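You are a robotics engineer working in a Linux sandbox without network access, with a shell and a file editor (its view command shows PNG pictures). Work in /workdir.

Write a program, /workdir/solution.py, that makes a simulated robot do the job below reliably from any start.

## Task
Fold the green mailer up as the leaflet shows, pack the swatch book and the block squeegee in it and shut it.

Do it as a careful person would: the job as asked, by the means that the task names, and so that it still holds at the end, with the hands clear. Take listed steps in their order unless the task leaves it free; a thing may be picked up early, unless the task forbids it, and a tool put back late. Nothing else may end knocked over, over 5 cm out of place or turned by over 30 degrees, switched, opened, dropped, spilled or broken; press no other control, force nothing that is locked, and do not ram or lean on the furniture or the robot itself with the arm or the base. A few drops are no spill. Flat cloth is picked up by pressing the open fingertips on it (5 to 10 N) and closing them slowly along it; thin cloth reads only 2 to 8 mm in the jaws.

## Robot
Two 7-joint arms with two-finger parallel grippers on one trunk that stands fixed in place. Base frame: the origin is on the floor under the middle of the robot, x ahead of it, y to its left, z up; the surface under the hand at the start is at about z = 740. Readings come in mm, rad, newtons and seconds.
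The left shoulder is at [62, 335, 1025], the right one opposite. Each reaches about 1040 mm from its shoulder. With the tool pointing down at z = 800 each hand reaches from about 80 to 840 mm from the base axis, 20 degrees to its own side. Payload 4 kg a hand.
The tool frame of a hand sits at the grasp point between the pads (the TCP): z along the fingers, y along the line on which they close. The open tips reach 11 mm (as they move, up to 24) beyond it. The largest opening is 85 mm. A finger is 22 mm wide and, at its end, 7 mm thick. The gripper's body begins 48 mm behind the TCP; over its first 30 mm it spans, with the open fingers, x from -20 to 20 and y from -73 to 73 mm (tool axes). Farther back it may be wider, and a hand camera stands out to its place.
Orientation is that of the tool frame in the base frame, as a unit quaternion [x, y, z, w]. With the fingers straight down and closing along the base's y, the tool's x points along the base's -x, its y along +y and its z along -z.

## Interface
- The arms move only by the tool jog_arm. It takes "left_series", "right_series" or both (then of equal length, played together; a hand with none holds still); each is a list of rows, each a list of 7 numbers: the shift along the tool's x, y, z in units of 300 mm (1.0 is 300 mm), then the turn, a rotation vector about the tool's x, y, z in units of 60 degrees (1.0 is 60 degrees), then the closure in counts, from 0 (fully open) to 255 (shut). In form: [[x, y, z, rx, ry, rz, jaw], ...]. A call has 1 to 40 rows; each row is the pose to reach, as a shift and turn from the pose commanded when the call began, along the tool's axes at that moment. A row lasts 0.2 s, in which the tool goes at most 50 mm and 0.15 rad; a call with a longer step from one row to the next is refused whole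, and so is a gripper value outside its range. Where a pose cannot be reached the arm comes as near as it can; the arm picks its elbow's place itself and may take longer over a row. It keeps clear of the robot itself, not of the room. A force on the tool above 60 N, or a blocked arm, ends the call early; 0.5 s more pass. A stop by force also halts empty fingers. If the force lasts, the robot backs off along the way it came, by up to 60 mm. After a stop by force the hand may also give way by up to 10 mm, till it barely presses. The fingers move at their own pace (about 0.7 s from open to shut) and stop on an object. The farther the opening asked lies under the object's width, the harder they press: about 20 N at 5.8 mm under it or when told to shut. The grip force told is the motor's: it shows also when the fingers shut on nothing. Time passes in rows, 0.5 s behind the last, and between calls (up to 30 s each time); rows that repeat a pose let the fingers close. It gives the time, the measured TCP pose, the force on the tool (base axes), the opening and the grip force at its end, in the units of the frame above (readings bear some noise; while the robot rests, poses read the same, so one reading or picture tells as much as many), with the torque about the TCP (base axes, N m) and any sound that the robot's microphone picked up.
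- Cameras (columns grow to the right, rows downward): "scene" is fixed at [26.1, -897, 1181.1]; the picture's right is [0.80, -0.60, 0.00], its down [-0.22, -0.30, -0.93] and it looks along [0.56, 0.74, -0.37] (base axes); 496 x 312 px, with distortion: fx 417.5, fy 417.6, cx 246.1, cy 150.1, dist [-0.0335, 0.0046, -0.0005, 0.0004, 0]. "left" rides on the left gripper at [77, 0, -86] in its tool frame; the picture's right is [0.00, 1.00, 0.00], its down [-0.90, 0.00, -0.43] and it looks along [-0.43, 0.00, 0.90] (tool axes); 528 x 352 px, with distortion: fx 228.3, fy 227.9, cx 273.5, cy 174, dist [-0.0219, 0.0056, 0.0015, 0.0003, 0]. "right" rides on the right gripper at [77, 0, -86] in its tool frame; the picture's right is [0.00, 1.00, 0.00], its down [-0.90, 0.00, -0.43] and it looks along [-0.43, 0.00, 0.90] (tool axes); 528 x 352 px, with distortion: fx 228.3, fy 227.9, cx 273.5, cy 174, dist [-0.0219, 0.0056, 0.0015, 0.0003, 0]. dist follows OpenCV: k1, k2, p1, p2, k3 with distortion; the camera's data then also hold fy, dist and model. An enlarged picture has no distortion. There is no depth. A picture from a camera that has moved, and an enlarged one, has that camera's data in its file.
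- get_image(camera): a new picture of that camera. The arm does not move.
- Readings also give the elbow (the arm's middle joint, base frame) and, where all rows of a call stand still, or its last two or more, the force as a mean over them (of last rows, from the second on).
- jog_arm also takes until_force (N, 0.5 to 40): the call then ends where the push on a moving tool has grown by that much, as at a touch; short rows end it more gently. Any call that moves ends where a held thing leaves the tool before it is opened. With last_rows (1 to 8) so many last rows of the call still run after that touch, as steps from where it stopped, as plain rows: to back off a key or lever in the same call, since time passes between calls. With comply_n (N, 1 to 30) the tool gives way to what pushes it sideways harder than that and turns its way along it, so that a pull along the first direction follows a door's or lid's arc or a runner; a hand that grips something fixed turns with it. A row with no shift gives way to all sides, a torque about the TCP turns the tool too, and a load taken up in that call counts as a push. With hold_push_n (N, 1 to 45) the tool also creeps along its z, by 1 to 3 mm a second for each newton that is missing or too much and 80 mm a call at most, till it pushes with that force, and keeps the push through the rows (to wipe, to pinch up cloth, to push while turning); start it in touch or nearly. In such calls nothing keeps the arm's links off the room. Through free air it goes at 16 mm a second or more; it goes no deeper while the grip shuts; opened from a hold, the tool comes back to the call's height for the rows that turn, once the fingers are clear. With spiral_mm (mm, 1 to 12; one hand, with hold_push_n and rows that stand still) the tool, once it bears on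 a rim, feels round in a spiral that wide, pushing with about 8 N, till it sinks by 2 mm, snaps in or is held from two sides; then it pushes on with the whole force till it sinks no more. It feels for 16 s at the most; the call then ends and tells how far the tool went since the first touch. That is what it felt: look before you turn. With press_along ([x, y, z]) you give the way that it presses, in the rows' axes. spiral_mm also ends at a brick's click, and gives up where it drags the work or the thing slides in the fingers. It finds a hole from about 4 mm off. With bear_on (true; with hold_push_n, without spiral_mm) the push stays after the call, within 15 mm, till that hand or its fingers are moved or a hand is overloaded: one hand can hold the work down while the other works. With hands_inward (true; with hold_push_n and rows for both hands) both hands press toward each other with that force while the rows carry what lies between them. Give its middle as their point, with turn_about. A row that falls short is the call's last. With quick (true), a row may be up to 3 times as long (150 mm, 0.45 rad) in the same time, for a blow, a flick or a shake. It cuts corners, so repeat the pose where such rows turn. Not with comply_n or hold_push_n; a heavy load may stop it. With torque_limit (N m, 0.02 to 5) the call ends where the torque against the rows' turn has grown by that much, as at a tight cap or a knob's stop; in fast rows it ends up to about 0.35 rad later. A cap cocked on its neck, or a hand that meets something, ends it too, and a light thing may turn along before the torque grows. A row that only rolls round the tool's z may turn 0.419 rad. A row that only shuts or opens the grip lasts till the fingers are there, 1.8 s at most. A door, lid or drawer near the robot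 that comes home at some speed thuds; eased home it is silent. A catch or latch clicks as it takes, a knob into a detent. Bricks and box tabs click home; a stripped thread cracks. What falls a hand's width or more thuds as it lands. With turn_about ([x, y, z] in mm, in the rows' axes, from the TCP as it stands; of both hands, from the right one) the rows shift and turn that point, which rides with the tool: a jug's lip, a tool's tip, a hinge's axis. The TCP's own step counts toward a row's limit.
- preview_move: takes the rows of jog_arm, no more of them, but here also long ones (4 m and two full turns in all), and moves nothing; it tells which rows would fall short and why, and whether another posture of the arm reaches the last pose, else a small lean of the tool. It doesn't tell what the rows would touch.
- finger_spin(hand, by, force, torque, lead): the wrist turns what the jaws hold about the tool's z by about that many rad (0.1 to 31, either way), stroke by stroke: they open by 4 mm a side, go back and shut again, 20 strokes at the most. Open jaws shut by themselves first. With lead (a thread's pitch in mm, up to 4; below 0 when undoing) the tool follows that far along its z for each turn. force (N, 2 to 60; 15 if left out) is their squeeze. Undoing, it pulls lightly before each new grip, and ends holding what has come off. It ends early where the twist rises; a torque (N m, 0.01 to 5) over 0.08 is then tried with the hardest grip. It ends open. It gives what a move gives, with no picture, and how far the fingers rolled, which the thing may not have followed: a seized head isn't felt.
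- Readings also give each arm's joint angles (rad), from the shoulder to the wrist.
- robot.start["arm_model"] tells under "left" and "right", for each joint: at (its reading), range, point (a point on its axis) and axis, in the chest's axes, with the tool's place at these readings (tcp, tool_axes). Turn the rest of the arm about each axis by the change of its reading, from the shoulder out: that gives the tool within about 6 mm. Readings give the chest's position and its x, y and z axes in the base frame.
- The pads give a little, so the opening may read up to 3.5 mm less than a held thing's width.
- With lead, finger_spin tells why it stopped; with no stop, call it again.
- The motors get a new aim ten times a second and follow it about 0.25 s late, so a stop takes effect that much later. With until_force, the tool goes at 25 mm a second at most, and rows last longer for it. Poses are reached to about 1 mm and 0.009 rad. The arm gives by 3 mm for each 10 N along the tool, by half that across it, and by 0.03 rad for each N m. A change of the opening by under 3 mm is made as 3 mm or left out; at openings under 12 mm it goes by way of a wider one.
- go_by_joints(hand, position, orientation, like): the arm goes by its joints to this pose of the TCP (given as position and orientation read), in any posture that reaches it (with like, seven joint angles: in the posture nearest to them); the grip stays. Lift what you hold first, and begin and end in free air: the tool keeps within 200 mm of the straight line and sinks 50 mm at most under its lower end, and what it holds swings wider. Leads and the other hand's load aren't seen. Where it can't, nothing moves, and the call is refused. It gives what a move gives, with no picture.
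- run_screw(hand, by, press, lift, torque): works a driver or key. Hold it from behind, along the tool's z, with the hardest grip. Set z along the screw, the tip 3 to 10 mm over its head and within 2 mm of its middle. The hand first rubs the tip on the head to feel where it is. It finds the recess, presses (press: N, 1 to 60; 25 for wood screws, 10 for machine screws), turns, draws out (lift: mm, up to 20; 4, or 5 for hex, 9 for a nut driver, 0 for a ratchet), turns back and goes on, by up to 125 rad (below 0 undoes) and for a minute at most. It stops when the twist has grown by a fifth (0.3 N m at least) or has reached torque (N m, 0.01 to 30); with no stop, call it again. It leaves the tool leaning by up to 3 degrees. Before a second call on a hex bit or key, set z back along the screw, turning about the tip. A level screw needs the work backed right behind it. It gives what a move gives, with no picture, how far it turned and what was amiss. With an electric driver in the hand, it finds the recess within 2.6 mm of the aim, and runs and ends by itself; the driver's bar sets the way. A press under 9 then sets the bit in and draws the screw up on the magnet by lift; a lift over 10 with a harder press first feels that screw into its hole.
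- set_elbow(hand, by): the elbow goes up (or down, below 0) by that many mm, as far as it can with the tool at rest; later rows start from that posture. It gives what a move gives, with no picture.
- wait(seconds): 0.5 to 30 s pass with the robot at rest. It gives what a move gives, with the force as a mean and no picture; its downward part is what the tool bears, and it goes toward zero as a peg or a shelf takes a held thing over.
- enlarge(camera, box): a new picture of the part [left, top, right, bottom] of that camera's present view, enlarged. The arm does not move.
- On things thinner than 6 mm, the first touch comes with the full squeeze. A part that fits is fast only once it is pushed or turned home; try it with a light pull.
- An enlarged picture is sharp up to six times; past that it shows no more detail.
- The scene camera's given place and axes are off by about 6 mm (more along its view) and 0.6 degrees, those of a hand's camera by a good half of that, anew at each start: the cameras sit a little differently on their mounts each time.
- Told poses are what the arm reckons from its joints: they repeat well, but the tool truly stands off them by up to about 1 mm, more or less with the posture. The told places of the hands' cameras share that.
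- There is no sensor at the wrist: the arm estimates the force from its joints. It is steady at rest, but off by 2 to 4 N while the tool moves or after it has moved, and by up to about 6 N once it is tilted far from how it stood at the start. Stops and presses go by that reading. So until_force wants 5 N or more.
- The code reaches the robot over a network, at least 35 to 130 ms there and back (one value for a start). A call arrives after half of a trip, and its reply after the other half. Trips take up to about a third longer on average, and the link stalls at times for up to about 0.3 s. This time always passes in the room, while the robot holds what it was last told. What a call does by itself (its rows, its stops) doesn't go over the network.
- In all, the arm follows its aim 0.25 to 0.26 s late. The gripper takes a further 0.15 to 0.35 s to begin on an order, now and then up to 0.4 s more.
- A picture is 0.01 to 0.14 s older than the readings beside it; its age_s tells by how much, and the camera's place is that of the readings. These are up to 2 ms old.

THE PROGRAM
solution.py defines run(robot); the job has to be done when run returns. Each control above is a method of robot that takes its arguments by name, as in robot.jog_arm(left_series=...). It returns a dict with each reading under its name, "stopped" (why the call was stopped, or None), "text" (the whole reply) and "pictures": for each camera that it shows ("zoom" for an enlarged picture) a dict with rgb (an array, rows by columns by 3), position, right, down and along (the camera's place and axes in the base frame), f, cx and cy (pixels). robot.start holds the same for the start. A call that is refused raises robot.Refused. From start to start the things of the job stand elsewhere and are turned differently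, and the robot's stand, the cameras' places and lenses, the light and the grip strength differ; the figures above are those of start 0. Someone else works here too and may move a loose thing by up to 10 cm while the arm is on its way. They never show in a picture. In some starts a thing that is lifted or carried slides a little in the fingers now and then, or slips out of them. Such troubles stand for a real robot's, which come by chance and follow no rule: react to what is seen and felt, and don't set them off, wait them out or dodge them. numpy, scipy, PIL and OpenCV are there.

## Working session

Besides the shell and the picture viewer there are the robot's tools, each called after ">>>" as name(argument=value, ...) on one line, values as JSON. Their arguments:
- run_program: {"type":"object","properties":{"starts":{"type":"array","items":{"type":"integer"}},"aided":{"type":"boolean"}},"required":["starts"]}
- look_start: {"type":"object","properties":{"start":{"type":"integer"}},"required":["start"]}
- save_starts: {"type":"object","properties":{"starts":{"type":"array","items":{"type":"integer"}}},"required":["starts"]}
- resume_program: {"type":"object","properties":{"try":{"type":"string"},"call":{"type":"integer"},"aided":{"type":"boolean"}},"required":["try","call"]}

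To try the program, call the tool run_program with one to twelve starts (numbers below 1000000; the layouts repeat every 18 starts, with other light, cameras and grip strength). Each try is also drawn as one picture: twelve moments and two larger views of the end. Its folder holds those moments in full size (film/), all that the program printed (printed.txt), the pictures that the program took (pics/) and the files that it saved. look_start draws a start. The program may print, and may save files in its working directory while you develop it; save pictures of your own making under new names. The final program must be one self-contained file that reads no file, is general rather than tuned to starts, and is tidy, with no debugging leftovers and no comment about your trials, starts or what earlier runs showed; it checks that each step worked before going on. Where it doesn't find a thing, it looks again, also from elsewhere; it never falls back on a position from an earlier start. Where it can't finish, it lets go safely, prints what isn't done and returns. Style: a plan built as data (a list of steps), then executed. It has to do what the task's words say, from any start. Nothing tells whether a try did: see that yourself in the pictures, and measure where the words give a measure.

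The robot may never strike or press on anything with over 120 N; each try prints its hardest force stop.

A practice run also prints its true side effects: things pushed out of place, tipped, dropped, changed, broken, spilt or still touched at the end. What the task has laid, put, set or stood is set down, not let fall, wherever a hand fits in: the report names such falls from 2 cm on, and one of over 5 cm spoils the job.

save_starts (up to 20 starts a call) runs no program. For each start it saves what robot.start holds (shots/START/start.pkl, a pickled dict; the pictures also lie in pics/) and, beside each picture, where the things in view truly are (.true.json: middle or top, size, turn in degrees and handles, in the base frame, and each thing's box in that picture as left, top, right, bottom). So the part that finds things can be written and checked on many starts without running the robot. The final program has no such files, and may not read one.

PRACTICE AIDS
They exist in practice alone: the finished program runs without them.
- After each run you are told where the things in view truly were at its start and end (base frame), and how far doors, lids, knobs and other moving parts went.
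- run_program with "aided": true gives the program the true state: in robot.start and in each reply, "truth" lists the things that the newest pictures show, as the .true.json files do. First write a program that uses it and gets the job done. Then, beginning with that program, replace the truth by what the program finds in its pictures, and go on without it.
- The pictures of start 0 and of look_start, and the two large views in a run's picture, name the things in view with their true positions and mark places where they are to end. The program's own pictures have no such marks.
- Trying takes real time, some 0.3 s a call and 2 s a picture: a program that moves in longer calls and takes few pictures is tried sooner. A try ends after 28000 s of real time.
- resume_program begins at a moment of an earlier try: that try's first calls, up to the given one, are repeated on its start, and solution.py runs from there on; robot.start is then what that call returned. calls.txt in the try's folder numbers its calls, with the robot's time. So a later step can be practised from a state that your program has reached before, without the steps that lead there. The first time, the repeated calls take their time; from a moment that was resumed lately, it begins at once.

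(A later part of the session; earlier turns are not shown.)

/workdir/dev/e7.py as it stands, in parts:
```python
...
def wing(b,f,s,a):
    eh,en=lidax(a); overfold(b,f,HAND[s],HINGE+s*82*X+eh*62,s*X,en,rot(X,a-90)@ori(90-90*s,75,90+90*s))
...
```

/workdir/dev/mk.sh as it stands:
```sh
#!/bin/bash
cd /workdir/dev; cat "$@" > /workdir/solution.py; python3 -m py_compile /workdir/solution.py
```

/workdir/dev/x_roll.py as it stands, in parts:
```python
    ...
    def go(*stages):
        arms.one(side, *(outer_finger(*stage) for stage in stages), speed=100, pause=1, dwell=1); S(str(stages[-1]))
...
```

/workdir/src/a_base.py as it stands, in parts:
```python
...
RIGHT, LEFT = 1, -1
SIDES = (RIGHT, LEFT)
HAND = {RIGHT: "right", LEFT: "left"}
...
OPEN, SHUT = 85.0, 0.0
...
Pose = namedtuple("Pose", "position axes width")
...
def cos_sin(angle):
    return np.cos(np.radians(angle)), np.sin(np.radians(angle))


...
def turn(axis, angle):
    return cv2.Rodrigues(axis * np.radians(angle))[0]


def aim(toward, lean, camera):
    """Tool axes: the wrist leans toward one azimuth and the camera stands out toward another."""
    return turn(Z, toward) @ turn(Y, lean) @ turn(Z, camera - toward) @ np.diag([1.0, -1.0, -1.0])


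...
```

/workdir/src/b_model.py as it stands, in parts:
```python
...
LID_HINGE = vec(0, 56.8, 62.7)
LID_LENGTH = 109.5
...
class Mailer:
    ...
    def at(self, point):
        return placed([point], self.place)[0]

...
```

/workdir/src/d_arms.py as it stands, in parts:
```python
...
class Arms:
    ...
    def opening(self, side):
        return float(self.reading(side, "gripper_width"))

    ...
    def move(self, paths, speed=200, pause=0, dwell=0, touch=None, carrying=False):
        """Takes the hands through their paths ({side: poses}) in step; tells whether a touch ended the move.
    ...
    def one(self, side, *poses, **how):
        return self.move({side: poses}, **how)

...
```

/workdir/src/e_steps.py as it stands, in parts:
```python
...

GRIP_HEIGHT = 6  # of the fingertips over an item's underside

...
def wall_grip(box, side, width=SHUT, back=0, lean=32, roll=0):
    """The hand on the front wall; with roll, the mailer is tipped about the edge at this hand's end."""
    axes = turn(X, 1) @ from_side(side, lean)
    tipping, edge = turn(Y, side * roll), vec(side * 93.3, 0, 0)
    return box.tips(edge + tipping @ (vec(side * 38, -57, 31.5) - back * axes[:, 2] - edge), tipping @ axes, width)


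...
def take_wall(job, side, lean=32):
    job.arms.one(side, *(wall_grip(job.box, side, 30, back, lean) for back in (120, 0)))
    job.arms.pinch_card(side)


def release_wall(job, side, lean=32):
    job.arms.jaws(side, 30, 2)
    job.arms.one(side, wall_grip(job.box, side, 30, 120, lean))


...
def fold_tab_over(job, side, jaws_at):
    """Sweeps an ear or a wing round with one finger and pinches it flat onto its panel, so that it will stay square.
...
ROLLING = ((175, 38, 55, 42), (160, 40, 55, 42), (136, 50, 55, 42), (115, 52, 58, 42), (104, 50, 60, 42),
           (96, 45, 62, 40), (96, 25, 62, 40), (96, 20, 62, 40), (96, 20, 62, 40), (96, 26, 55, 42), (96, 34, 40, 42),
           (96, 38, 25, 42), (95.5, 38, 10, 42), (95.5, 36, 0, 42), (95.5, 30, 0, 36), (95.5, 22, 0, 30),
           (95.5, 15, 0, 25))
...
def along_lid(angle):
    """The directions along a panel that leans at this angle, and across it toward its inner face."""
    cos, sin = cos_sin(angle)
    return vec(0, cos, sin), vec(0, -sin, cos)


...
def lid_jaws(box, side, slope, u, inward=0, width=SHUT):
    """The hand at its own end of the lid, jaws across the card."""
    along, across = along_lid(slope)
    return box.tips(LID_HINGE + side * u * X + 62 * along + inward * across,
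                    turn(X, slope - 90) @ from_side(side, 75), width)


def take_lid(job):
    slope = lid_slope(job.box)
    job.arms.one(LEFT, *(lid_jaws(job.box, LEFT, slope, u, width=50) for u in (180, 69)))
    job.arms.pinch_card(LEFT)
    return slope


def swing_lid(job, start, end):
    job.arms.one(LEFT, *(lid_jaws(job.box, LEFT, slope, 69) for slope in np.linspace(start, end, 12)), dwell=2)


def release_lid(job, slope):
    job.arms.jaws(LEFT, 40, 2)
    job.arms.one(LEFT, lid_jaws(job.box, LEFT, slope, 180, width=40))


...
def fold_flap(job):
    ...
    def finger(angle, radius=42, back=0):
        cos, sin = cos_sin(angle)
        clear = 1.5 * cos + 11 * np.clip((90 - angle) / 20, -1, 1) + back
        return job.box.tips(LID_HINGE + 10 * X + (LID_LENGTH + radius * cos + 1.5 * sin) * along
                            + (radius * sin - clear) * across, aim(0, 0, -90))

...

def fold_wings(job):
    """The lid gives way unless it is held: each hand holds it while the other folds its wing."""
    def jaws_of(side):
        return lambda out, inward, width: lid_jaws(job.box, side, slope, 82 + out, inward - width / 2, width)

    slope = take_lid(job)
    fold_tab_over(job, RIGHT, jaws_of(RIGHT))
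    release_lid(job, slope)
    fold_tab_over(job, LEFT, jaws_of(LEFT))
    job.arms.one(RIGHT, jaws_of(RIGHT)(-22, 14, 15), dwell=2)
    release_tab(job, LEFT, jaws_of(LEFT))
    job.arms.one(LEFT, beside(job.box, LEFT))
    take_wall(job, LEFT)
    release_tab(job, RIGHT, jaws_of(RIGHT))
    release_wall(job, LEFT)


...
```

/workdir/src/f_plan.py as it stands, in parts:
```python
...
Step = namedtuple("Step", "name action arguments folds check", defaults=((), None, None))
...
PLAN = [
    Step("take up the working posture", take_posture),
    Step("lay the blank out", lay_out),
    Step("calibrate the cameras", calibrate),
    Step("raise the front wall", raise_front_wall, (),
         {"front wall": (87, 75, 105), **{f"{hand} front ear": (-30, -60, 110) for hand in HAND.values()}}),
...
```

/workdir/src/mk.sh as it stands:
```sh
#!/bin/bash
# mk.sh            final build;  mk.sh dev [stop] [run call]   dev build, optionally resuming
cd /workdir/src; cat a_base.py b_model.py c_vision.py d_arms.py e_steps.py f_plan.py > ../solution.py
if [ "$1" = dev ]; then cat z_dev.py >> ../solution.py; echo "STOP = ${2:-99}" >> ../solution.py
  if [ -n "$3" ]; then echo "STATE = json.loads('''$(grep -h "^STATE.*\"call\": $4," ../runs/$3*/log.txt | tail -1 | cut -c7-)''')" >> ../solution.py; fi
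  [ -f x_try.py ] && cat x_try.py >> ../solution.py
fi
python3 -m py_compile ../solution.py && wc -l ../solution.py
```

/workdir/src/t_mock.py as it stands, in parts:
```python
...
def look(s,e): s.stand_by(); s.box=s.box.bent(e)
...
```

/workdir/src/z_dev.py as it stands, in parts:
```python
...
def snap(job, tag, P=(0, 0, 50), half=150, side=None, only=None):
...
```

```bash
cd /workdir; grep -v STATE runs/047_start4/log.txt | sed -n 1,50p | cut -c1-230 | sed 's/ q\[[^]]*\]//g'
```

```text
1 by_joints t=4.0 l [ 462.1  286.5 1019.9] F[-0.4  0.1  0.1] w85.1 | r [ 474.6 -330.7 1080.7] F[ 1.3  0.8 -0.9] w85.1
2 by_joints t=8.1 l [ 475.1  330.1 1081.5] F[1.6 1.2 1.5] w85.1 | r [ 475.1 -330.  1081. ] F[-0.4 -1.2  0.8] w85.1
3 views_from t=9.1 l [ 475.   330.1 1081.3] F[1.4 1.2 1.4] w85.1 | r [ 475.2 -329.1 1082.4] F[-0.9 -0.6  1. ] w85.1
6 views_from t=10.8 l [ 475.4  204.6 1079.8] F[-0.2 -0.5 -1. ] w85.1 | r [ 475.3 -203.8 1080.3] F[ 0.9 -1.8 -0.2] w85.1
item swatch book [556.6 362.7  71.7] true [557.0, 363.0, 749.0] -108.0 tilt 0
item block squeegee [ 388.1 -333.3 -116.1] true [390.0, -337.0, 748.0] -116.0 tilt 0
9 pick_up t=17.6 l [556.2 363.4 882.1] F[ 0.6  0.1 -0.2] w85.1 | r [ 475.3 -204.  1080.2] F[ 1.3 -1.1  0.1] w85.1
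item swatch book [557.  363.1  71.7] true [557.0, 363.0, 749.0] -108.0 tilt 0
11 pick_up t=18.6 l [556.6 363.8 807.5] F[-0.2 -0.3 -1.1] w85.1 | r [ 475.2 -204.1 1080.2] F[ 1.4 -1.5  1. ] w85.1
12 pick_up t=20.8 l [556.9 364.  768.2] F[1.8 1.4 0.2] w85.1 | r [ 475.3 -204.1 1080.2] F[ 1.4 -1.5  0.9] w85.1
13 jaws t=22.9 l [556.9 364.  768.4] F[1.8 1.5 0.3] w42.2 | r [ 475.3 -204.  1080.2] F[ 1.4 -1.5  0.9] w85.1
14 carry t=25.4 l [562.4 384.9 780.4] F[ 1.2  0.4 -0.2] w42.2 | r [ 475.3 -204.  1080.2] F[ 1.6 -1.8  0.3] w85.1
15 set_down t=26.5 l [561.7 385.  768.1] F[0.1 1.1 1.5] w42.2 | r [ 475.2 -204.  1080.2] F[ 1.6 -1.9  0.2] w85.1
16 jaws t=28.4 l [561.6 385.1 768.1] F[-0.1  1.   1.4] w85.1 | r [ 475.3 -204.  1080.2] F[ 1.6 -1.9  0.2] w85.1
17 set_down t=30.4 l [561.4 383.9 892.3] F[0.7 0.8 0.2] w85.1 | r [ 475.3 -204.  1080.2] F[ 1.6 -2.1  0.2] w85.1
18 put_aside t=33.3 l [ 471.9  329.7 1000.8] F[ 0.8  0.2 -0.4] w85.1 | r [ 475.3 -204.1 1080.2] F[ 1.8 -1.9  0.6] w85.1
19 pick_up t=35.5 l [ 472.1  329.6 1000.9] F[1.6 1.1 0.1] w85.1 | r [ 388.  -333.4  882.2] F[ 1.  -0.2  1. ] w85.1
item block squeegee [ 389.4 -332.9 -116.1] true [390.0, -337.0, 748.0] -116.0 tilt 0
21 pick_up t=36.6 l [ 472.   329.6 1000.9] F[0.3 1.3 0. ] w85.1 | r [ 389.  -333.9  807.4] F[ 0.1 -1.7  1.5] w85.1
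22 pick_up t=38.7 l [ 472.1  329.6 1000.9] F[ 0.5  1.5 -0.1] w85.1 | r [ 389.  -334.2  768. ] F[-0.4 -0.1 -1.1] w85.1
23 jaws t=41.0 l [ 471.9  329.7 1000.9] F[0.4 1.7 0. ] w85.1 | r [ 390.2 -333.7  773.4] F[-0.3  1.  10.2] w35.1
24 jaws t=43.6 l [ 472.1  329.6 1000.9] F[ 0.5  1.7 -0.2] w85.1 | r [ 390.4 -333.5  773.6] F[-0.5  0.3 -1.3] w85.1
25 pick_up t=45.0 l [ 472.   329.6 1000.8] F[ 0.4  1.  -0.4] w85.1 | r [ 388.6 -333.3  882.3] F[-1.5 -0.4  0.7] w85.1
item block squeegee [ 396.6 -335.1 -115.6] true [398.0, -340.0, 748.0] -116.0 tilt 0
27 pick_up t=46.2 l [ 472.   329.7 1001. ] F[ 0.   1.  -0.2] w85.1 | r [ 395.5 -335.4  806.4] F[-0.7 -1.1  0.8] w85.1
28 pick_up t=48.4 l [ 472.   329.6 1000.9] F[-0.1  1.  -0.3] w85.1 | r [ 395.9 -336.2  768.3] F[0.  0.8 0.8] w85.1
29 jaws t=50.6 l [ 471.9  329.7 1000.9] F[-0.1  0.8 -0.6] w85.1 | r [ 398.4 -336.4  772.9] F[ 0.9  1.7 10.9] w35.5
30 jaws t=53.4 l [ 472.1  329.6 1000.9] F[-0.1  0.8 -0.5] w85.1 | r [ 398.4 -336.3  773.2] F[ 0.6  2.  -0.7] w85.1
31 pick_up t=54.7 l [ 472.   329.6 1000.8] F[-0.5  0.5  0.2] w85.1 | r [ 395.9 -335.4  882.1] F[ 0.  -0.6  2.5] w85.1
item block squeegee [ 402.8 -337.3 -115.6] true [404.0, -342.0, 748.0] -115.0 tilt 0
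33 pick_up t=55.8 l [ 472.1  329.6 1000.9] F[-0.2  1.2 -0.2] w85.1 | r [ 402.3 -337.8  806.4] F[ 1.8 -1.   0.5] w85.1
34 pick_up t=57.9 l [ 472.   329.6 1000.9] F[-0.3  1.1  0. ] w85.1 | r [ 401.6 -338.   767.1] F[-0.6  0.5  1.6] w85.1
35 jaws t=59.9 l [ 471.9  329.8 1000.9] F[-0.3  1.5 -0.1] w85.1 | r [ 403.7 -338.1  773.3] F[-1.5 -0.4 10.3] w35.1
36 jaws t=62.4 l [ 472.1  329.6 1000.9] F[-0.2  1.6  0.1] w85.1 | r [ 403.7 -338.2  773.5] F[-0.7 -0.7 -0.4] w85.1
37 pick_up t=63.8 l [ 472.   329.6 1000.8] F[0.  1.4 0.8] w85.1 | r [ 402.8 -337.8  882.3] F[-1.  -0.9 -2.1] w85.1
item block squeegee [ 409. -340. -115.] true [411.0, -345.0, 748.0] -115.0 tilt 0
39 pick_up t=64.8 l [ 472.   329.7 1000.9] F[0.3 1.8 0.5] w85.1 | r [ 408.2 -340.2  806.2] F[ 2.1 -0.2  0. ] w85.1
40 pick_up t=66.9 l [ 472.1  329.6 1000.9] F[0.3 1.7 0.5] w85.1 | r [ 408.6 -340.5  767.8] F[0.7 1.3 2.3] w85.1
41 jaws t=69.1 l [ 471.9  329.7 1000.9] F[0.4 1.8 0.4] w85.1 | r [ 409.5 -340.4  773.3] F[-0.9  2.2 14.4] w35.1
42 jaws t=72.1 l [ 472.1  329.6 1000.9] F[0.2 1.8 0.7] w85.1 | r [ 409.5 -340.4  773.4] F[0.8 0.9 2.6] w85.1
43 jaws t=73.4 l [ 472.   329.6 1000.9] F[0.1 1.7 0.7] w85.1 | r [ 409.5 -340.4  773.4] F[0.9 0.9 2.6] w85.1
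44 let_go t=76.0 l [ 472.1  329.6 1000.8] F[0.3 1.7 1. ] w85.1 | r [ 408.9 -400.1  948.8] F[ 0.3 -2.4 -0.7] w85.1
45 views_from t=77.7 l [ 471.6  330.3 1081.3] F[ 1.2  0.9 -1.1] w85.1 | r [ 472.1 -329.2 1081.5] F[-0.5 -1.7 -1.1] w85.1
48 views_from t=79.4 l [ 472.3  204.7 1080.2] F[ 0.  -0.5  1.2] w85.1 | r [ 472.4 -203.6 1080.1] F[ 1.4 -1.8 -0.3] w85.1
item swatch book [558.4 384.9   0. ] true [560.0, 385.0, 749.0] 180.0 tilt 0
item block squeegee [ 413.1 -342.2 -114.4] true [415.0, -346.0, 748.0] -114.0 tilt 0
51 pick_up t=86.0 l [ 472.2  204.7 1080.1] F[ 0.4 -0.7  0.8] w85.1 | r [ 412.7 -342.3  882.3] F[-0.3 -2.6 -1.8] w85.1
item block squeegee [ 413.5 -341.8 -114.4] true [415.0, -346.0, 748.0] -114.0 tilt 0
53 pick_up t=87.2 l [ 472.2  204.8 1080.1] F[-0.4 -0.6  0.6] w85.1 | r [ 412.9 -342.5  807.3] F[-0.3  0.   0.6] w85.1
54 pick_up t=89.3 l [ 472.2  204.8 1080.1] F[-0.5 -0.5  0.7] w85.1 | r [ 412.7 -342.5  768.2] F[-1.  -0.3 -0.3] w85.1
```

View /workdir/runs/047_start4/film.png

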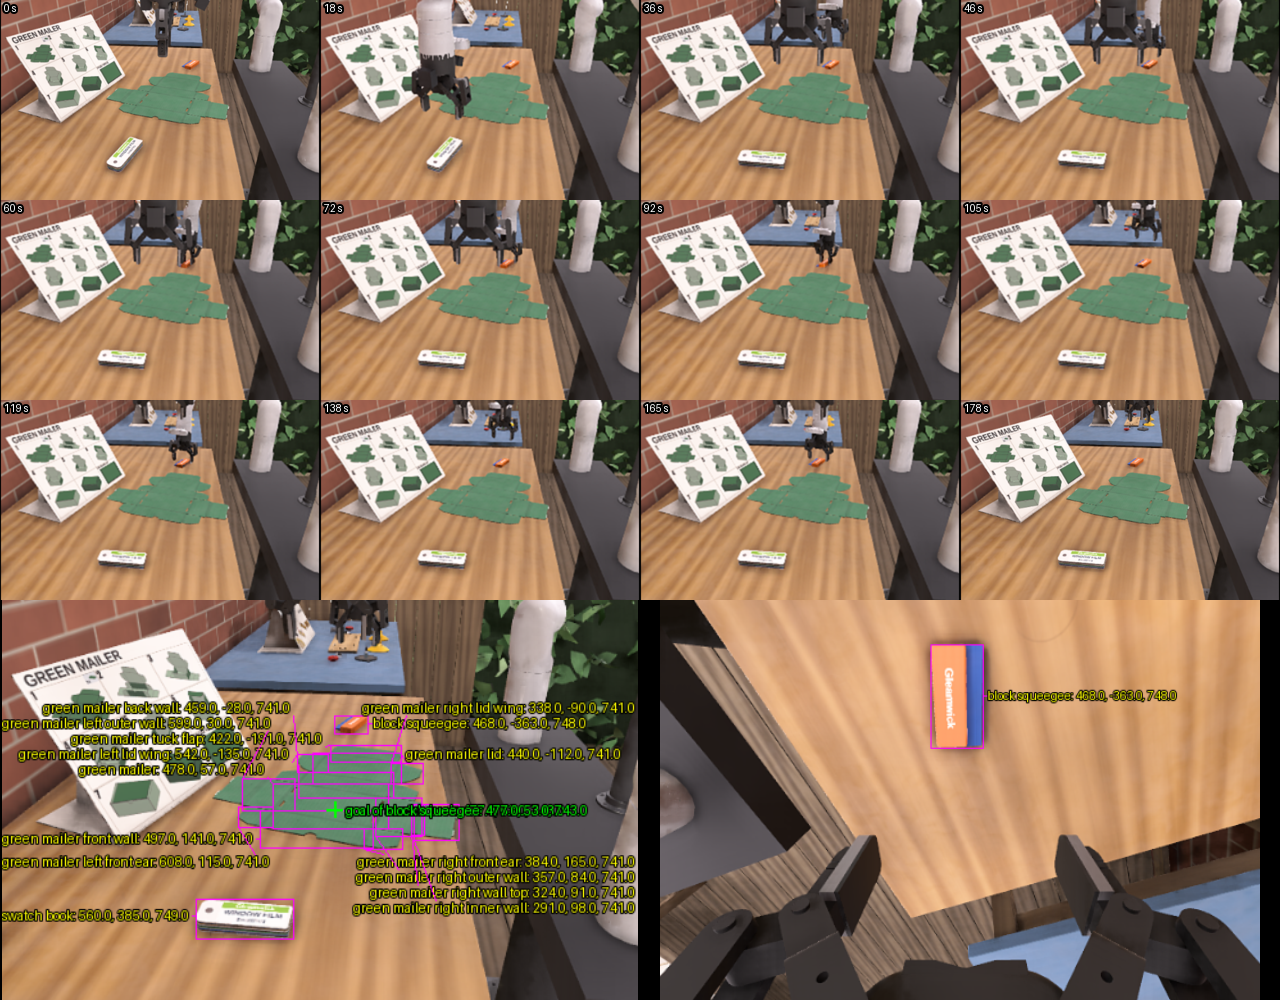

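```bash
cd /workdir; for s in 0 9; do echo == $s; grep -v STATE runs/047_start$s/log.txt | awk -v s=$s '(s==0 && $1>=260 && $1<=284) || (s==9 && $1>=276 && $1<=312)' | sed 's/ q\[[^]]*\]//g' | cut -c1-200; done
```

```text
== 0
260 check_packed t=492.1 l [474.3 244.9 945.6] F[-1.5  1.8  0.2] w85.1 | r [ 474.8 -243.9  946.8] F[-0.1  0.  -1. ] w85.1
261 take_lid t=495.2 l [576.4  89.6 856.1] F[-2.3  1.3  0.3] w50.4 | r [ 474.9 -245.1  946.8] F[ 1.2 -0.4 -0.8] w85.1
262 jaws t=497.9 l [576.6  88.5 856. ] F[-2.2  2.3  0.6] w3.2 | r [ 474.9 -245.2  946.8] F[ 1.2 -0.3 -0.8] w85.1
263 swing_lid t=501.3 l [541.6  91.5 870. ] F[ 0.3  2.3 -0.1] w3.2 | r [ 474.9 -245.2  946.8] F[ 1.2 -0.6 -0.5] w85.1
264 fold_flap t=505.6 l [541.4  91.3 870. ] F[-0.7  2.4 -0.4] w3.2 | r [590.1 -14.  973.7] F[-0.1 -0.9 -0.4] w0.0
265 fold_flap t=510.8 l [541.3  91.2 869.6] F[-2.1  1.8 -2.8] w3.2 | r [495.9 -12.1 916.7] F[0.3 0.8 3.1] w0.0
266 fold_flap t=514.0 l [541.4  91.3 870. ] F[-1.8  2.9 -0.5] w2.8 | r [ 475.  -171.7 1014.5] F[-0.4  1.5  0.7] w0.0
267 swing_lid t=517.4 l [554.   91.7 867.7] F[-2.1  1.3 -1.3] w2.8 | r [ 475.3 -172.2 1013.8] F[-0.8  1.   0.2] w0.0
268 jaws t=518.9 l [554.   91.7 867.7] F[-2.4  1.  -0.5] w40.0 | r [ 475.2 -172.2 1013.8] F[-0.8  1.1  0.1] w0.0
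269 release_lid t=520.1 l [554.5 200.8 867.5] F[0.2 1.8 1. ] w40.0 | r [ 475.3 -171.9 1013.9] F[-0.8  1.9  0. ] w0.0
270 views_from t=523.5 l [473.8 244.9 945.8] F[-0.9  1.6  0. ] w85.1 | r [ 475.5 -244.9  946.7] F[ 0.5  0.9 -0.6] w85.1
273 take_lid t=526.6 l [554.8  91.4 867.5] F[-1.3  2.5 -1.1] w50.4 | r [ 475.7 -244.8  946.7] F[-0.7 -0.4 -0.3] w85.1
274 jaws t=528.7 l [554.6  91.5 867.6] F[-1.7  2.2  0.4] w3.2 | r [ 475.6 -244.8  946.7] F[-0.7 -0.4 -0.4] w85.1
275 fold_tab_over t=530.7 l [554.8  91.6 867.6] F[-1.3  2.3  0.8] w3.2 | r [ 620.3 -136.7  849. ] F[ 0.6 -2.3 -0.5] w48.3
276 fold_tab_over t=532.9 l [554.2  92.7 867.4] F[-2.6  4.8  1.2] w6.4 | r [552.2 -83.  868.1] F[ 1.1 -5.5  0.3] w48.1
277 fold_tab_over t=534.6 l [554.3  91.9 867.4] F[-2.   2.9  0.2] w5.5 | r [550.5 -84.  868.8] F[ 0.3 -2.2 -0.4] w0.0
278 jaws t=536.4 l [554.1  91.5 867.3] F[-2.5  1.9  0.1] w5.5 | r [550.8 -84.  868.8] F[ 1.3 -1.7 -0.6] w19.6
279 let_go t=539.0 l [554.4  92.  867.7] F[-1.2  3.   1.5] w4.8 | r [ 555.9 -241.   974.2] F[-0.6 -0.1  0.9] w20.0
280 jaws t=541.5 l [554.5  90.6 866.8] F[-0.3  2.9  0. ] w24.8 | r [ 555.7 -240.9  974.2] F[-1.   0.3  0.9] w20.0
281 let_go t=544.1 l [561.7 247.6 973.2] F[-0.6  0.8 -0.6] w24.8 | r [ 555.7 -240.9  974.2] F[-1.   0.4  0.9] w20.0
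282 views_from t=545.8 l [474.2 245.2 945.4] F[-0.4  3.3  1.1] w85.1 | r [ 475.  -244.7  945.9] F[-0.7  1.  -0.4] w85.1
== 9
276 take_lid t=513.7 l [567.7  84.1 856.2] F[-0.7  0.2  1.3] w50.3 | r [ 474.7 -244.4  946.7] F[-3.1 -2.5 -0.4] w85.1
277 jaws t=515.9 l [567.9  84.6 856.2] F[-0.6 -0.7  0.7] w3.0 | r [ 474.6 -244.3  946.7] F[-3.2 -2.4 -0.4] w85.1
278 swing_lid t=519.3 l [532.8  88.3 870.6] F[-0.2 -1.1  0.6] w3.0 | r [ 474.6 -244.4  946.7] F[-3.1 -2.5 -0.4] w85.1
279 fold_flap t=523.6 l [532.8  88.3 870.4] F[-1.1 -0.8 -0.1] w3.3 | r [581.6 -13.8 974. ] F[-1.1  1.7  1.7] w0.0
280 fold_flap t=528.8 l [532.6  88.6 869.9] F[ 0.1 -0.8 -3.8] w3.3 | r [487.3 -11.9 916.4] F[-1.   0.3  6.7] w0.0
281 fold_flap t=532.0 l [532.6  88.4 870.4] F[-0.1 -0.4  0.3] w3.0 | r [ 466.7 -172.8 1014.4] F[-2.1  1.4  1.2] w0.0
282 swing_lid t=535.4 l [546.1  87.9 868.2] F[ 0.5 -1.  -0.2] w3.0 | r [ 466.8 -172.6 1014.2] F[-1.4  1.5  1.1] w0.0
283 jaws t=537.2 l [546.   87.9 868.1] F[ 0.8 -0.2  0.7] w40.0 | r [ 466.7 -172.6 1014.2] F[-1.3  1.6  1.1] w0.0
284 release_lid t=538.5 l [547.9 198.6 867.5] F[ 0.9 -0.4  1.6] w40.0 | r [ 467.  -172.2 1014.1] F[-2.   1.6  0.6] w0.0
285 views_from t=541.9 l [475.3 244.3 946.2] F[-0.2 -0.1  0.8] w85.1 | r [ 475.3 -243.8  945.9] F[-2.1 -0.3 -0.6] w85.1
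288 take_lid t=544.4 l [545.5  88.5 867.8] F[-0.3 -1.   0.5] w50.0 | r [ 474.9 -244.5  946. ] F[-2.6 -1.1  0.8] w85.1
289 jaws t=546.5 l [545.   88.  868.4] F[-0.7 -2.3  1.4] w3.3 | r [ 474.8 -244.4  946. ] F[-2.4 -0.7  0.7] w85.1
290 fold_tab_over t=548.5 l [545.2  88.  868.4] F[ 0.5 -1.9  2.1] w3.0 | r [ 611.2 -136.5  850.8] F[-5.  -2.4  0.5] w48.5
291 fold_tab_over t=550.7 l [545.8  90.  868.3] F[0.5 1.8 3.2] w3.0 | r [542.  -81.9 868.4] F[-3.6 -3.9  2.1] w48.5
292 fold_tab_over t=552.5 l [545.4  88.  868.2] F[ 1.9 -2.1  1.6] w3.3 | r [540.7 -83.1 869.3] F[-5.4  1.3  2.4] w6.3
293 jaws t=554.1 l [545.4  88.5 867.9] F[-0.1 -1.1  0.9] w40.0 | r [541.7 -84.1 869.2] F[-4.2 -1.5  1.6] w6.3
294 release_lid t=555.3 l [548.5 200.7 868.6] F[ 0.1 -2.3  0.8] w40.0 | r [541.5 -83.9 869.2] F[-4.3 -1.5  1.5] w6.3
295 fold_tab_over t=556.7 l [616.7 131.5 849.9] F[-0.8  0.1  0. ] w48.1 | r [541.4 -83.8 869.1] F[-4.2 -0.7  1.8] w6.3
296 fold_tab_over t=558.9 l [545.2  80.2 868.5] F[0.2 2.  1.1] w48.5 | r [542.1 -85.4 869.1] F[-3.5 -3.5  2.3] w6.3
297 fold_tab_over t=560.7 l [544.7  82.3 868.9] F[1.7 0.  2. ] w5.9 | r [540.7 -83.2 869.6] F[-3.7 -2.4  1.7] w6.3
298 fold_wings t=561.9 l [544.2  82.8 869.3] F[1.2 1.5 2. ] w5.9 | r [536.5 -84.2 870.5] F[-3.3 -2.6 -0.6] w15.2
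299 release_tab t=563.7 l [535.1  84.5 871.7] F[ 0.1 -0.5  1.1] w23.7 | r [536.9 -84.4 870.3] F[-3.5 -1.4 -0.2] w15.5
300 release_tab t=565.0 l [534.9 124.7 871.7] F[ 0.1 -0.6  1.8] w23.7 | r [536.4 -83.7 870.5] F[-5.  -0.8 -0.4] w15.5
301 release_tab t=566.2 l [536.2 179.8 871.4] F[-0.3 -0.8  0.3] w23.7 | r [536.7 -84.  870.5] F[-4.5 -1.6 -0.3] w15.5
302 fold_wings t=567.8 l [426.4 248.  884.6] F[-1.2 -0.8  1.8] w48.5 | r [536.5 -83.9 870.4] F[-3.8 -0.1  0.1] w15.5
303 take_wall t=569.7 l [413.8  51.9 791.6] F[-1.4  0.6  0.5] w30.3 | r [536.5 -83.8 870.5] F[-2.7  0.9  0.6] w15.5
304 jaws t=571.7 l [413.4  52.8 792. ] F[-2.   3.2 -1.1] w3.3 | r [536.7 -84.3 870.6] F[-1.8 -1.3  0.2] w15.2
305 release_tab t=573.5 l [413.6  52.3 792.1] F[-2.1  1.8 -0.9] w3.3 | r [532.  -85.6 871.6] F[-1.4 -1.2  0.4] w24.4
306 release_tab t=574.9 l [413.6  52.4 792.1] F[-1.3  1.3 -0.4] w3.0 | r [ 530.  -125.3  871.9] F[-4.3 -2.8  1.2] w24.1
307 release_tab t=575.9 l [413.6  52.4 792.2] F[-0.9  0.6 -0.6] w3.0 | r [ 529.5 -181.5  871.5] F[-5.   0.7  0.6] w24.1
308 jaws t=577.7 l [413.4  52.5 792. ] F[-0.1  0.4  0. ] w30.0 | r [ 528.9 -180.4  871.4] F[-3.6 -1.6  1.5] w24.1
309 release_wall t=578.8 l [413.7 115.7 893.6] F[ 0.6  0.3 -0.9] w30.0 | r [ 528.9 -180.4  871.3] F[-3.6 -1.9  1. ] w24.1
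310 views_from t=580.4 l [475.4 243.6 945.6] F[-0.7 -0.2  0.2] w85.1 | r [ 474.7 -243.9  946.6] F[-1.5 -0.3 -0.5] w85.1
```

View /workdir/runs/047_start0/film.png

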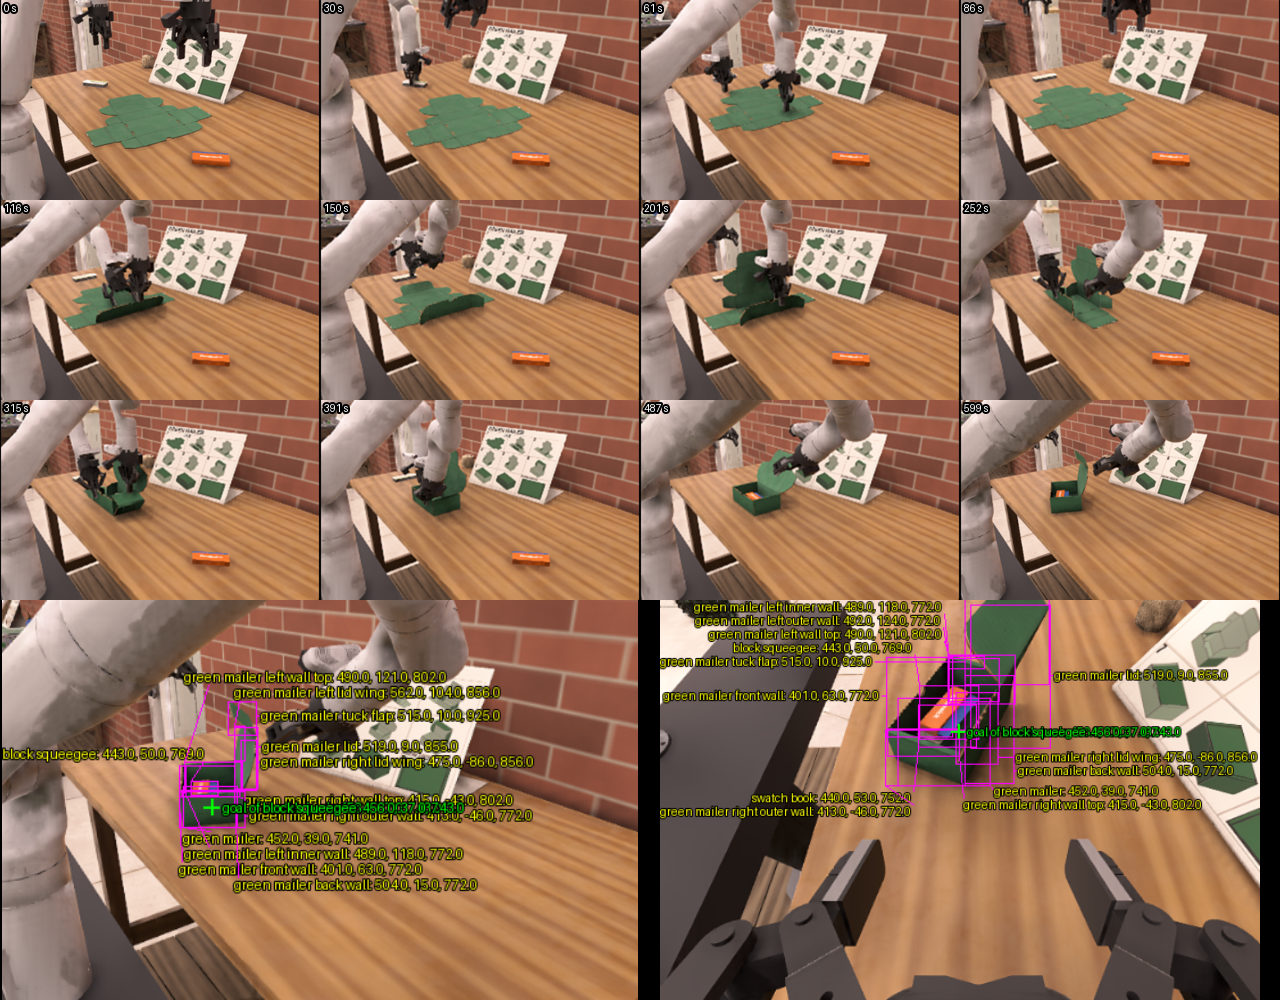

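```bash
cd /workdir; for s in 0 9; do echo == $s; grep -v STATE runs/047_start$s/log.txt | awk -v s=$s '(s==0 && $1>=149 && $1<=190) || (s==9 && $1>=183 && $1<=197)' | sed 's/ q\[[^]]*\]//g' | cut -c1-200; done
```

```text
== 0
149 take_wall t=281.0 l [419.5  51.6 790.6] F[-1.4  3.3  1.3] w29.7 | r [ 475.6 -244.8  946.3] F[ 0.6 -1.   1.5] w85.1
150 jaws t=283.0 l [419.6  51.8 790.9] F[-1.7  3.   0.8] w2.8 | r [ 475.5 -244.8  946.3] F[-0.2 -1.3  1.5] w85.1
151 roll_side_wall t=285.9 l [419.6  51.7 790.9] F[-1.5  2.8  0.7] w2.8 | r [ 475.  -267.5  856.7] F[-1.5  1.6  1.3] w0.0
152 roll_side_wall t=287.4 l [419.6  57.4 795.1] F[-0.4  1.5 -1.5] w2.8 | r [ 475.8 -258.5  763.7] F[0.1 0.2 0.1] w0.0
153 roll_side_wall t=288.4 l [419.8  57.5 795.1] F[-0.2  1.6 -1.3] w2.8 | r [ 475.7 -224.1  763.7] F[-0.6  0.8 -0.4] w0.0
154 roll_side_wall t=289.7 l [419.4  51.7 791. ] F[-1.4  3.5  0.4] w2.8 | r [ 476.3 -185.6  819.5] F[-0.1 -2.2  1. ] w0.0
155 roll_side_wall t=298.3 l [419.4  51.7 790.9] F[-0.7  1.2  0.3] w2.8 | r [478.2 -82.2 781.6] F[ 0.2 -0.3  6.6] w26.0
156 roll_side_wall t=299.1 l [419.4  51.6 790.9] F[-0.8  1.1  0.2] w2.8 | r [478.2 -82.2 781.5] F[ 0.2 -0.3  6.6] w26.0
157 roll_side_wall t=300.9 l [419.3  50.8 790.7] F[-0.9 -1.8 -0.2] w2.8 | r [478.  -84.7 781.9] F[-0.1  2.7  7.4] w23.2
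158 roll_side_wall t=302.7 l [419.2  50.6 791. ] F[-1.2 -2.2  0.2] w3.2 | r [477.  -88.5 783.9] F[0.1 1.9 0.3] w17.9
159 roll_side_wall t=305.9 l [419.6  51.8 791.6] F[-1.   0.8  1.4] w3.2 | r [476.9 -88.7 841.8] F[ 0.7 -0.3 -0.3] w23.7
160 roll_side_wall t=307.2 l [419.4  51.6 791.6] F[-1.6  0.5  2.4] w3.2 | r [476.7 -86.5 837.9] F[-0.3 -2.3  0.5] w0.0
161 roll_side_wall t=309.0 l [419.2  51.6 790.6] F[-0.8  0.1 -2. ] w2.8 | r [477.2 -84.5 827.7] F[-3.9  0.  24.4] w0.0
162 roll_side_wall t=309.9 l [419.4  51.5 790.9] F[-1.6  0.1  0.3] w2.8 | r [476.6 -86.4 837.9] F[ 0.3  1.4 -0.4] w0.0
163 roll_side_wall t=311.3 l [419.4  51.5 791. ] F[-1.7  0.1  0.5] w2.8 | r [457.  -86.6 837.8] F[0.2 0.9 1.2] w0.0
164 roll_side_wall t=313.0 l [419.3  51.7 790.6] F[-0.9  0.9 -1.9] w2.8 | r [457.2 -85.2 827.5] F[-2.8 -2.2 23.2] w0.0
165 roll_side_wall t=313.8 l [419.2  51.4 791.3] F[-1.5  0.3  0.1] w2.8 | r [456.4 -85.9 837.5] F[ 0.6 -0.3 -1. ] w0.0
166 roll_side_wall t=315.2 l [419.1  51.6 791.1] F[-1.8  0.6  0.7] w2.8 | r [492.1 -87.3 838. ] F[1.2 0.8 1.1] w0.0
167 roll_side_wall t=316.9 l [419.3  51.8 790.7] F[-0.4  0.9 -1.3] w2.8 | r [491.8 -85.7 827.7] F[-2.6 -3.2 23. ] w0.0
168 roll_side_wall t=317.7 l [419.2  51.7 791.2] F[-1.4  1.   0.3] w2.8 | r [491.7 -86.6 837.9] F[0.4 0.  0.4] w0.0
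169 roll_side_wall t=319.3 l [419.3  51.8 791. ] F[-0.9  1.7  0.9] w2.8 | r [ 455.6 -207.9  933.3] F[ 1.2  0.6 -1.1] w0.0
170 jaws t=321.0 l [419.3  51.6 791. ] F[-0.7  1.6  0.9] w29.9 | r [ 455.7 -208.4  932.3] F[ 0.1  1.1 -0.5] w0.0
171 release_wall t=322.2 l [417.6 115.1 892.6] F[-0.3  0.8  0.2] w29.9 | r [ 455.6 -208.4  932.3] F[-0.8  0.6  1.2] w0.0
172 jaws t=324.0 l [417.8 114.7 892.2] F[-0.5  0.6  0.7] w29.9 | r [ 455.7 -208.5  932.2] F[-0.7  0.6  1.3] w20.0
173 let_go t=326.7 l [417.8 114.8 892.2] F[-0.7  0.6  0.6] w29.9 | r [ 453.9 -303.4 1106.7] F[ 2.1  1.3 -2.2] w20.0
174 jaws t=328.6 l [417.8 114.8 892.2] F[-0.6  0.7  0.6] w49.9 | r [ 453.9 -303.3 1106.5] F[ 2.2  1.3 -2.1] w20.0
175 let_go t=331.2 l [ 417.5  227.5 1057.9] F[-0.7  0.8  0. ] w49.9 | r [ 454.  -303.3 1106.4] F[ 1.8  1.  -2.4] w20.0
176 views_from t=334.4 l [474.9 244.6 945.6] F[-0.4  1.9  1.3] w84.9 | r [ 475.7 -245.1  945.6] F[ 0.4 -0.1 -0.1] w85.1
179 take_wall t=336.9 l [417.5  49.8 790.5] F[-1.3  2.7  1.7] w29.7 | r [ 475.7 -244.7  945.9] F[-0.1  0.8 -0.2] w85.1
180 jaws t=338.8 l [418.1  50.6 790.7] F[-1.4  3.   1.4] w2.8 | r [ 475.7 -244.6  945.8] F[-0.2  1.  -0.1] w85.1
181 roll_side_wall t=341.9 l [418.2  50.6 790.7] F[-1.7  2.3  0.8] w2.8 | r [ 473.6 -269.   856.8] F[-0.4 -1.4  1.2] w0.0
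182 roll_side_wall t=350.5 l [418.1  50.6 790.6] F[-0.3  2.1  0. ] w2.8 | r [476.2 -82.2 785.8] F[0.5 0.2 2.4] w28.3
183 roll_side_wall t=352.1 l [418.2  50.4 790.6] F[-0.1  0.6 -0.1] w2.8 | r [475.8 -84.4 778.5] F[0.4 0.4 1.2] w23.7
184 roll_side_wall t=353.9 l [418.5  49.7 790.6] F[ 0.7 -1.4  0.8] w3.2 | r [475.8 -87.1 779.4] F[0.3 2.6 0.5] w20.7
185 roll_side_wall t=355.7 l [418.5  50.3 791.2] F[-0.2 -0.8  2. ] w3.2 | r [475.7 -92.  782.7] F[ 0.   3.3 -3. ] w9.2
186 roll_side_wall t=359.1 l [418.3  50.7 790.6] F[-0.6  1.4  0.3] w2.8 | r [475.5 -90.2 841.4] F[0.3 1.3 1. ] w24.4
187 roll_side_wall t=360.4 l [418.4  50.7 790.6] F[-0.2  1.2  0.5] w2.8 | r [475.2 -88.4 838.6] F[0.8 0.4 1. ] w0.0
188 roll_side_wall t=362.2 l [418.3  50.8 790.5] F[0.8 1.9 0. ] w2.8 | r [475.6 -86.9 826.8] F[-4.6 -3.4 24.3] w0.0
189 roll_side_wall t=362.9 l [418.   50.5 790.5] F[0.3 1.  0.1] w2.8 | r [475.2 -88.1 837.4] F[ 0.7 -0.9  0.3] w0.0
190 roll_side_wall t=364.7 l [418.1  50.3 790.6] F[0.2 0.9 0.2] w2.8 | r [ 454.  -209.5  932.3] F[ 0.8 -0.2  1. ] w0.0
== 9
183 take_wall t=340.9 l [413.7  48.8 792.2] F[0.  0.6 0.2] w30.3 | r [ 474.8 -245.1  946.5] F[-2.3 -0.9  0.8] w85.1
184 jaws t=342.8 l [413.3  48.8 792.5] F[-0.9  0.1 -0.1] w3.0 | r [ 474.8 -245.1  946.5] F[-2.5 -0.9  1. ] w85.1
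185 roll_side_wall t=345.8 l [413.3  48.8 792.5] F[-0.3  0.7  1.8] w3.0 | r [ 470.8 -269.8  856.8] F[-0.5 -1.5  1.8] w0.0
186 roll_side_wall t=347.2 l [413.   54.9 797.2] F[-0.4  0.6  1.4] w3.0 | r [ 471.  -261.3  764.2] F[-2.2 -2.9  2.4] w0.0
187 roll_side_wall t=348.0 l [413.1  54.8 797.3] F[-1.1  0.8  0.7] w3.0 | r [ 470.7 -225.8  764.6] F[-1.6 -2.8  1.6] w0.0
188 roll_side_wall t=349.4 l [413.8  49.7 792.9] F[-0.7  0.9  1. ] w3.0 | r [ 471.1 -188.1  819.7] F[-1.9 -2.8  0.8] w0.0
189 roll_side_wall t=357.8 l [413.5  48.8 792.2] F[ 0.5 -1.3 -0.8] w3.0 | r [471.  -85.4 779.2] F[0.  3.8 5.5] w25.5
190 roll_side_wall t=358.6 l [413.6  48.8 792.1] F[ 0.5 -0.2  0.3] w3.0 | r [471.4 -85.1 779.3] F[0.4 1.4 2.4] w25.9
191 roll_side_wall t=360.5 l [413.5  48.6 792.1] F[ 1.1 -0.4 -1.4] w3.0 | r [471.4 -87.7 780.3] F[-1.4  2.8  3.1] w21.8
192 roll_side_wall t=362.2 l [413.5  49.3 792.7] F[-0.5  2.   2.4] w3.0 | r [471.4 -92.5 783.3] F[ 0.9 -0.9 -1.2] w9.2
193 roll_side_wall t=365.8 l [413.4  48.6 792.2] F[-1.1  0.1  0.1] w3.0 | r [471.6 -89.8 842.4] F[-0.1  0.6 -0.4] w24.4
194 roll_side_wall t=367.2 l [413.4  48.6 792.2] F[-1.   0.2  0.8] w3.0 | r [471.3 -88.1 838. ] F[-0.9 -0.2 -0.4] w0.0
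195 roll_side_wall t=369.0 l [413.3  48.6 792.3] F[ 0.2  0.3 -0.9] w3.0 | r [471.5 -86.2 825.7] F[-3.5 -0.6 18.6] w0.0
196 roll_side_wall t=369.8 l [413.1  48.6 792.3] F[-0.5  0.   0.1] w3.0 | r [471.3 -88.3 837.7] F[ 0.8  0.1 -0.3] w0.0
197 roll_side_wall t=371.6 l [413.5  48.4 792.2] F[ 1.   0.9 -0.6] w3.0 | r [ 451.1 -210.3  933.3] F[-0.1 -1.3  0.3] w0.0
```

```bash
cd /workdir/src; python3 - <<'E'
s=open('e_steps.py').read()
s=s.replace("GRIP_HEIGHT = 6  #","GRIP_HEIGHT = 3  #")
s=s.replace("LID_HINGE + 10 * X + (LID_LENGTH + radius * cos","LID_HINGE - 15 * X + (LID_LENGTH + radius * cos")
old=s[s.index("def fold_wings(job):"):s.index("    job.arms.one(RIGHT, jaws_of(RIGHT)(-22, 14, 15), dwell=2)")]
new='''def break_wing_crease(job, side, slope):
    """Pinches a flat wing and swings it forward once; pushed while its crease is new, it would twist the mailer."""
    arms, (along, _) = job.arms, along_lid(slope)
    hinge = job.box.at(LID_HINGE + side * 82 * X)

    def jaws(angle, out, width=SHUT):
        flat = lid_jaws(job.box, side, slope, 82 + out, width=width)
        swing = turn(turn(Z, job.box.place[2]) @ along, -side * angle)
        return Pose(hinge + swing @ (flat.position - hinge), swing @ flat.axes, width)

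    arms.one(side, jaws(0, 75, 40), jaws(0, 18, 40))
    arms.jaws(side, SHUT)
    angles = (10, 20, 30, 40, 50, 60, 45, 30) if arms.opening(side) > 1 else (0,)
    arms.one(side, *(jaws(angle, 18) for angle in angles))
    arms.jaws(side, 30, 2)
    arms.one(side, jaws(angles[-1], 75, 30))


def fold_wings(job):
    """The lid gives way unless it is held: each hand holds it while the other folds its wing."""
    def jaws_of(side):
        return lambda out, inward, width: lid_jaws(job.box, side, slope, 82 + out, inward - width / 2, width)

    slope = take_lid(job)
    break_wing_crease(job, RIGHT, slope)
    fold_tab_over(job, RIGHT, jaws_of(RIGHT))
    release_lid(job, slope)
    break_wing_crease(job, LEFT, slope)
    fold_tab_over(job, LEFT, jaws_of(LEFT))
'''
s=s.replace(old,new)
s=s.replace("for u in (180, 69)))","for u in (180, 64)))").replace("LEFT, slope, 69) for slope","LEFT, slope, 64) for slope")
open('e_steps.py','w').write(s)
E
cat > x_try.py <<'E'
def roll_test(job, side, ROLL, marks, finish):
    arms, box = job.arms, job.box
    def tips(u, z, lean, width=SHUT, v=0):
        return box.tips((side * u, v, z), aim(90 - 90 * side, lean, -90), width)
    def outer_finger(u, z, lean, width):
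        cos, sin = cos_sin(lean)
        return tips(u - width / 2 * cos, z + width / 2 * sin, lean, width)
    h = HAND[side][0]
    S = lambda tag: snap(job, tag, (side * 90, 0, 40), 90, side, f'{h}ow {h}wt {h}iw bw fw {h}fe {h}be')
    take_wall(job, -side)
    arms.one(side, tips(250, 100, 45))
    arms.move({side: [tips(240, 8, 48)], -side: [wall_grip(box, -side, roll=6)]}, dwell=1)
    arms.one(side, tips(205, 8, 48))
    arms.move({side: [tips(200, 20, 48), tips(185, 45, 50), tips(165, 66, 55)], -side: [wall_grip(box, -side)]}, dwell=1)
    for a, b in zip([0] + marks, marks + [len(ROLL)]):
        arms.one(side, *(outer_finger(*stage) for stage in ROLL[a:b]), speed=100, pause=1); S(ROLL[b - 1])
    finish(tips, outer_finger, S)
    arms.one(side, tips(90, 20, 0, 14), tips(88, 20, 0, 24), tips(88, 78, 0, 24), pause=3); S('released')
    arms.one(side, tips(86, 74, 0), dwell=3)
    arms.one(side, tips(86, 52, 0), speed=40, dwell=3); S('pressed')
    arms.one(side, tips(86, 110, 0), tips(200, 170, 20, v=-20))
    release_wall(job, -side)
def test(job):
    for side in SIDES:
        def finish(tips, outer_finger, S):
            job.arms.one(side, outer_finger(95.5, 15, 0, 19), dwell=3); S('19')
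            job.arms.one(side, tips(90.5, 17, 0), tips(90, 20, 0), pause=2); S('shut')
        roll_test(job, side, ROLLING, [6, 9, 12, 14, 16], finish)
        job.look({})
PLAN[8:] = [Step('t', test)]
E
./mk.sh dev 99 047_start0 148
```

```text
1315 ../solution.py
```

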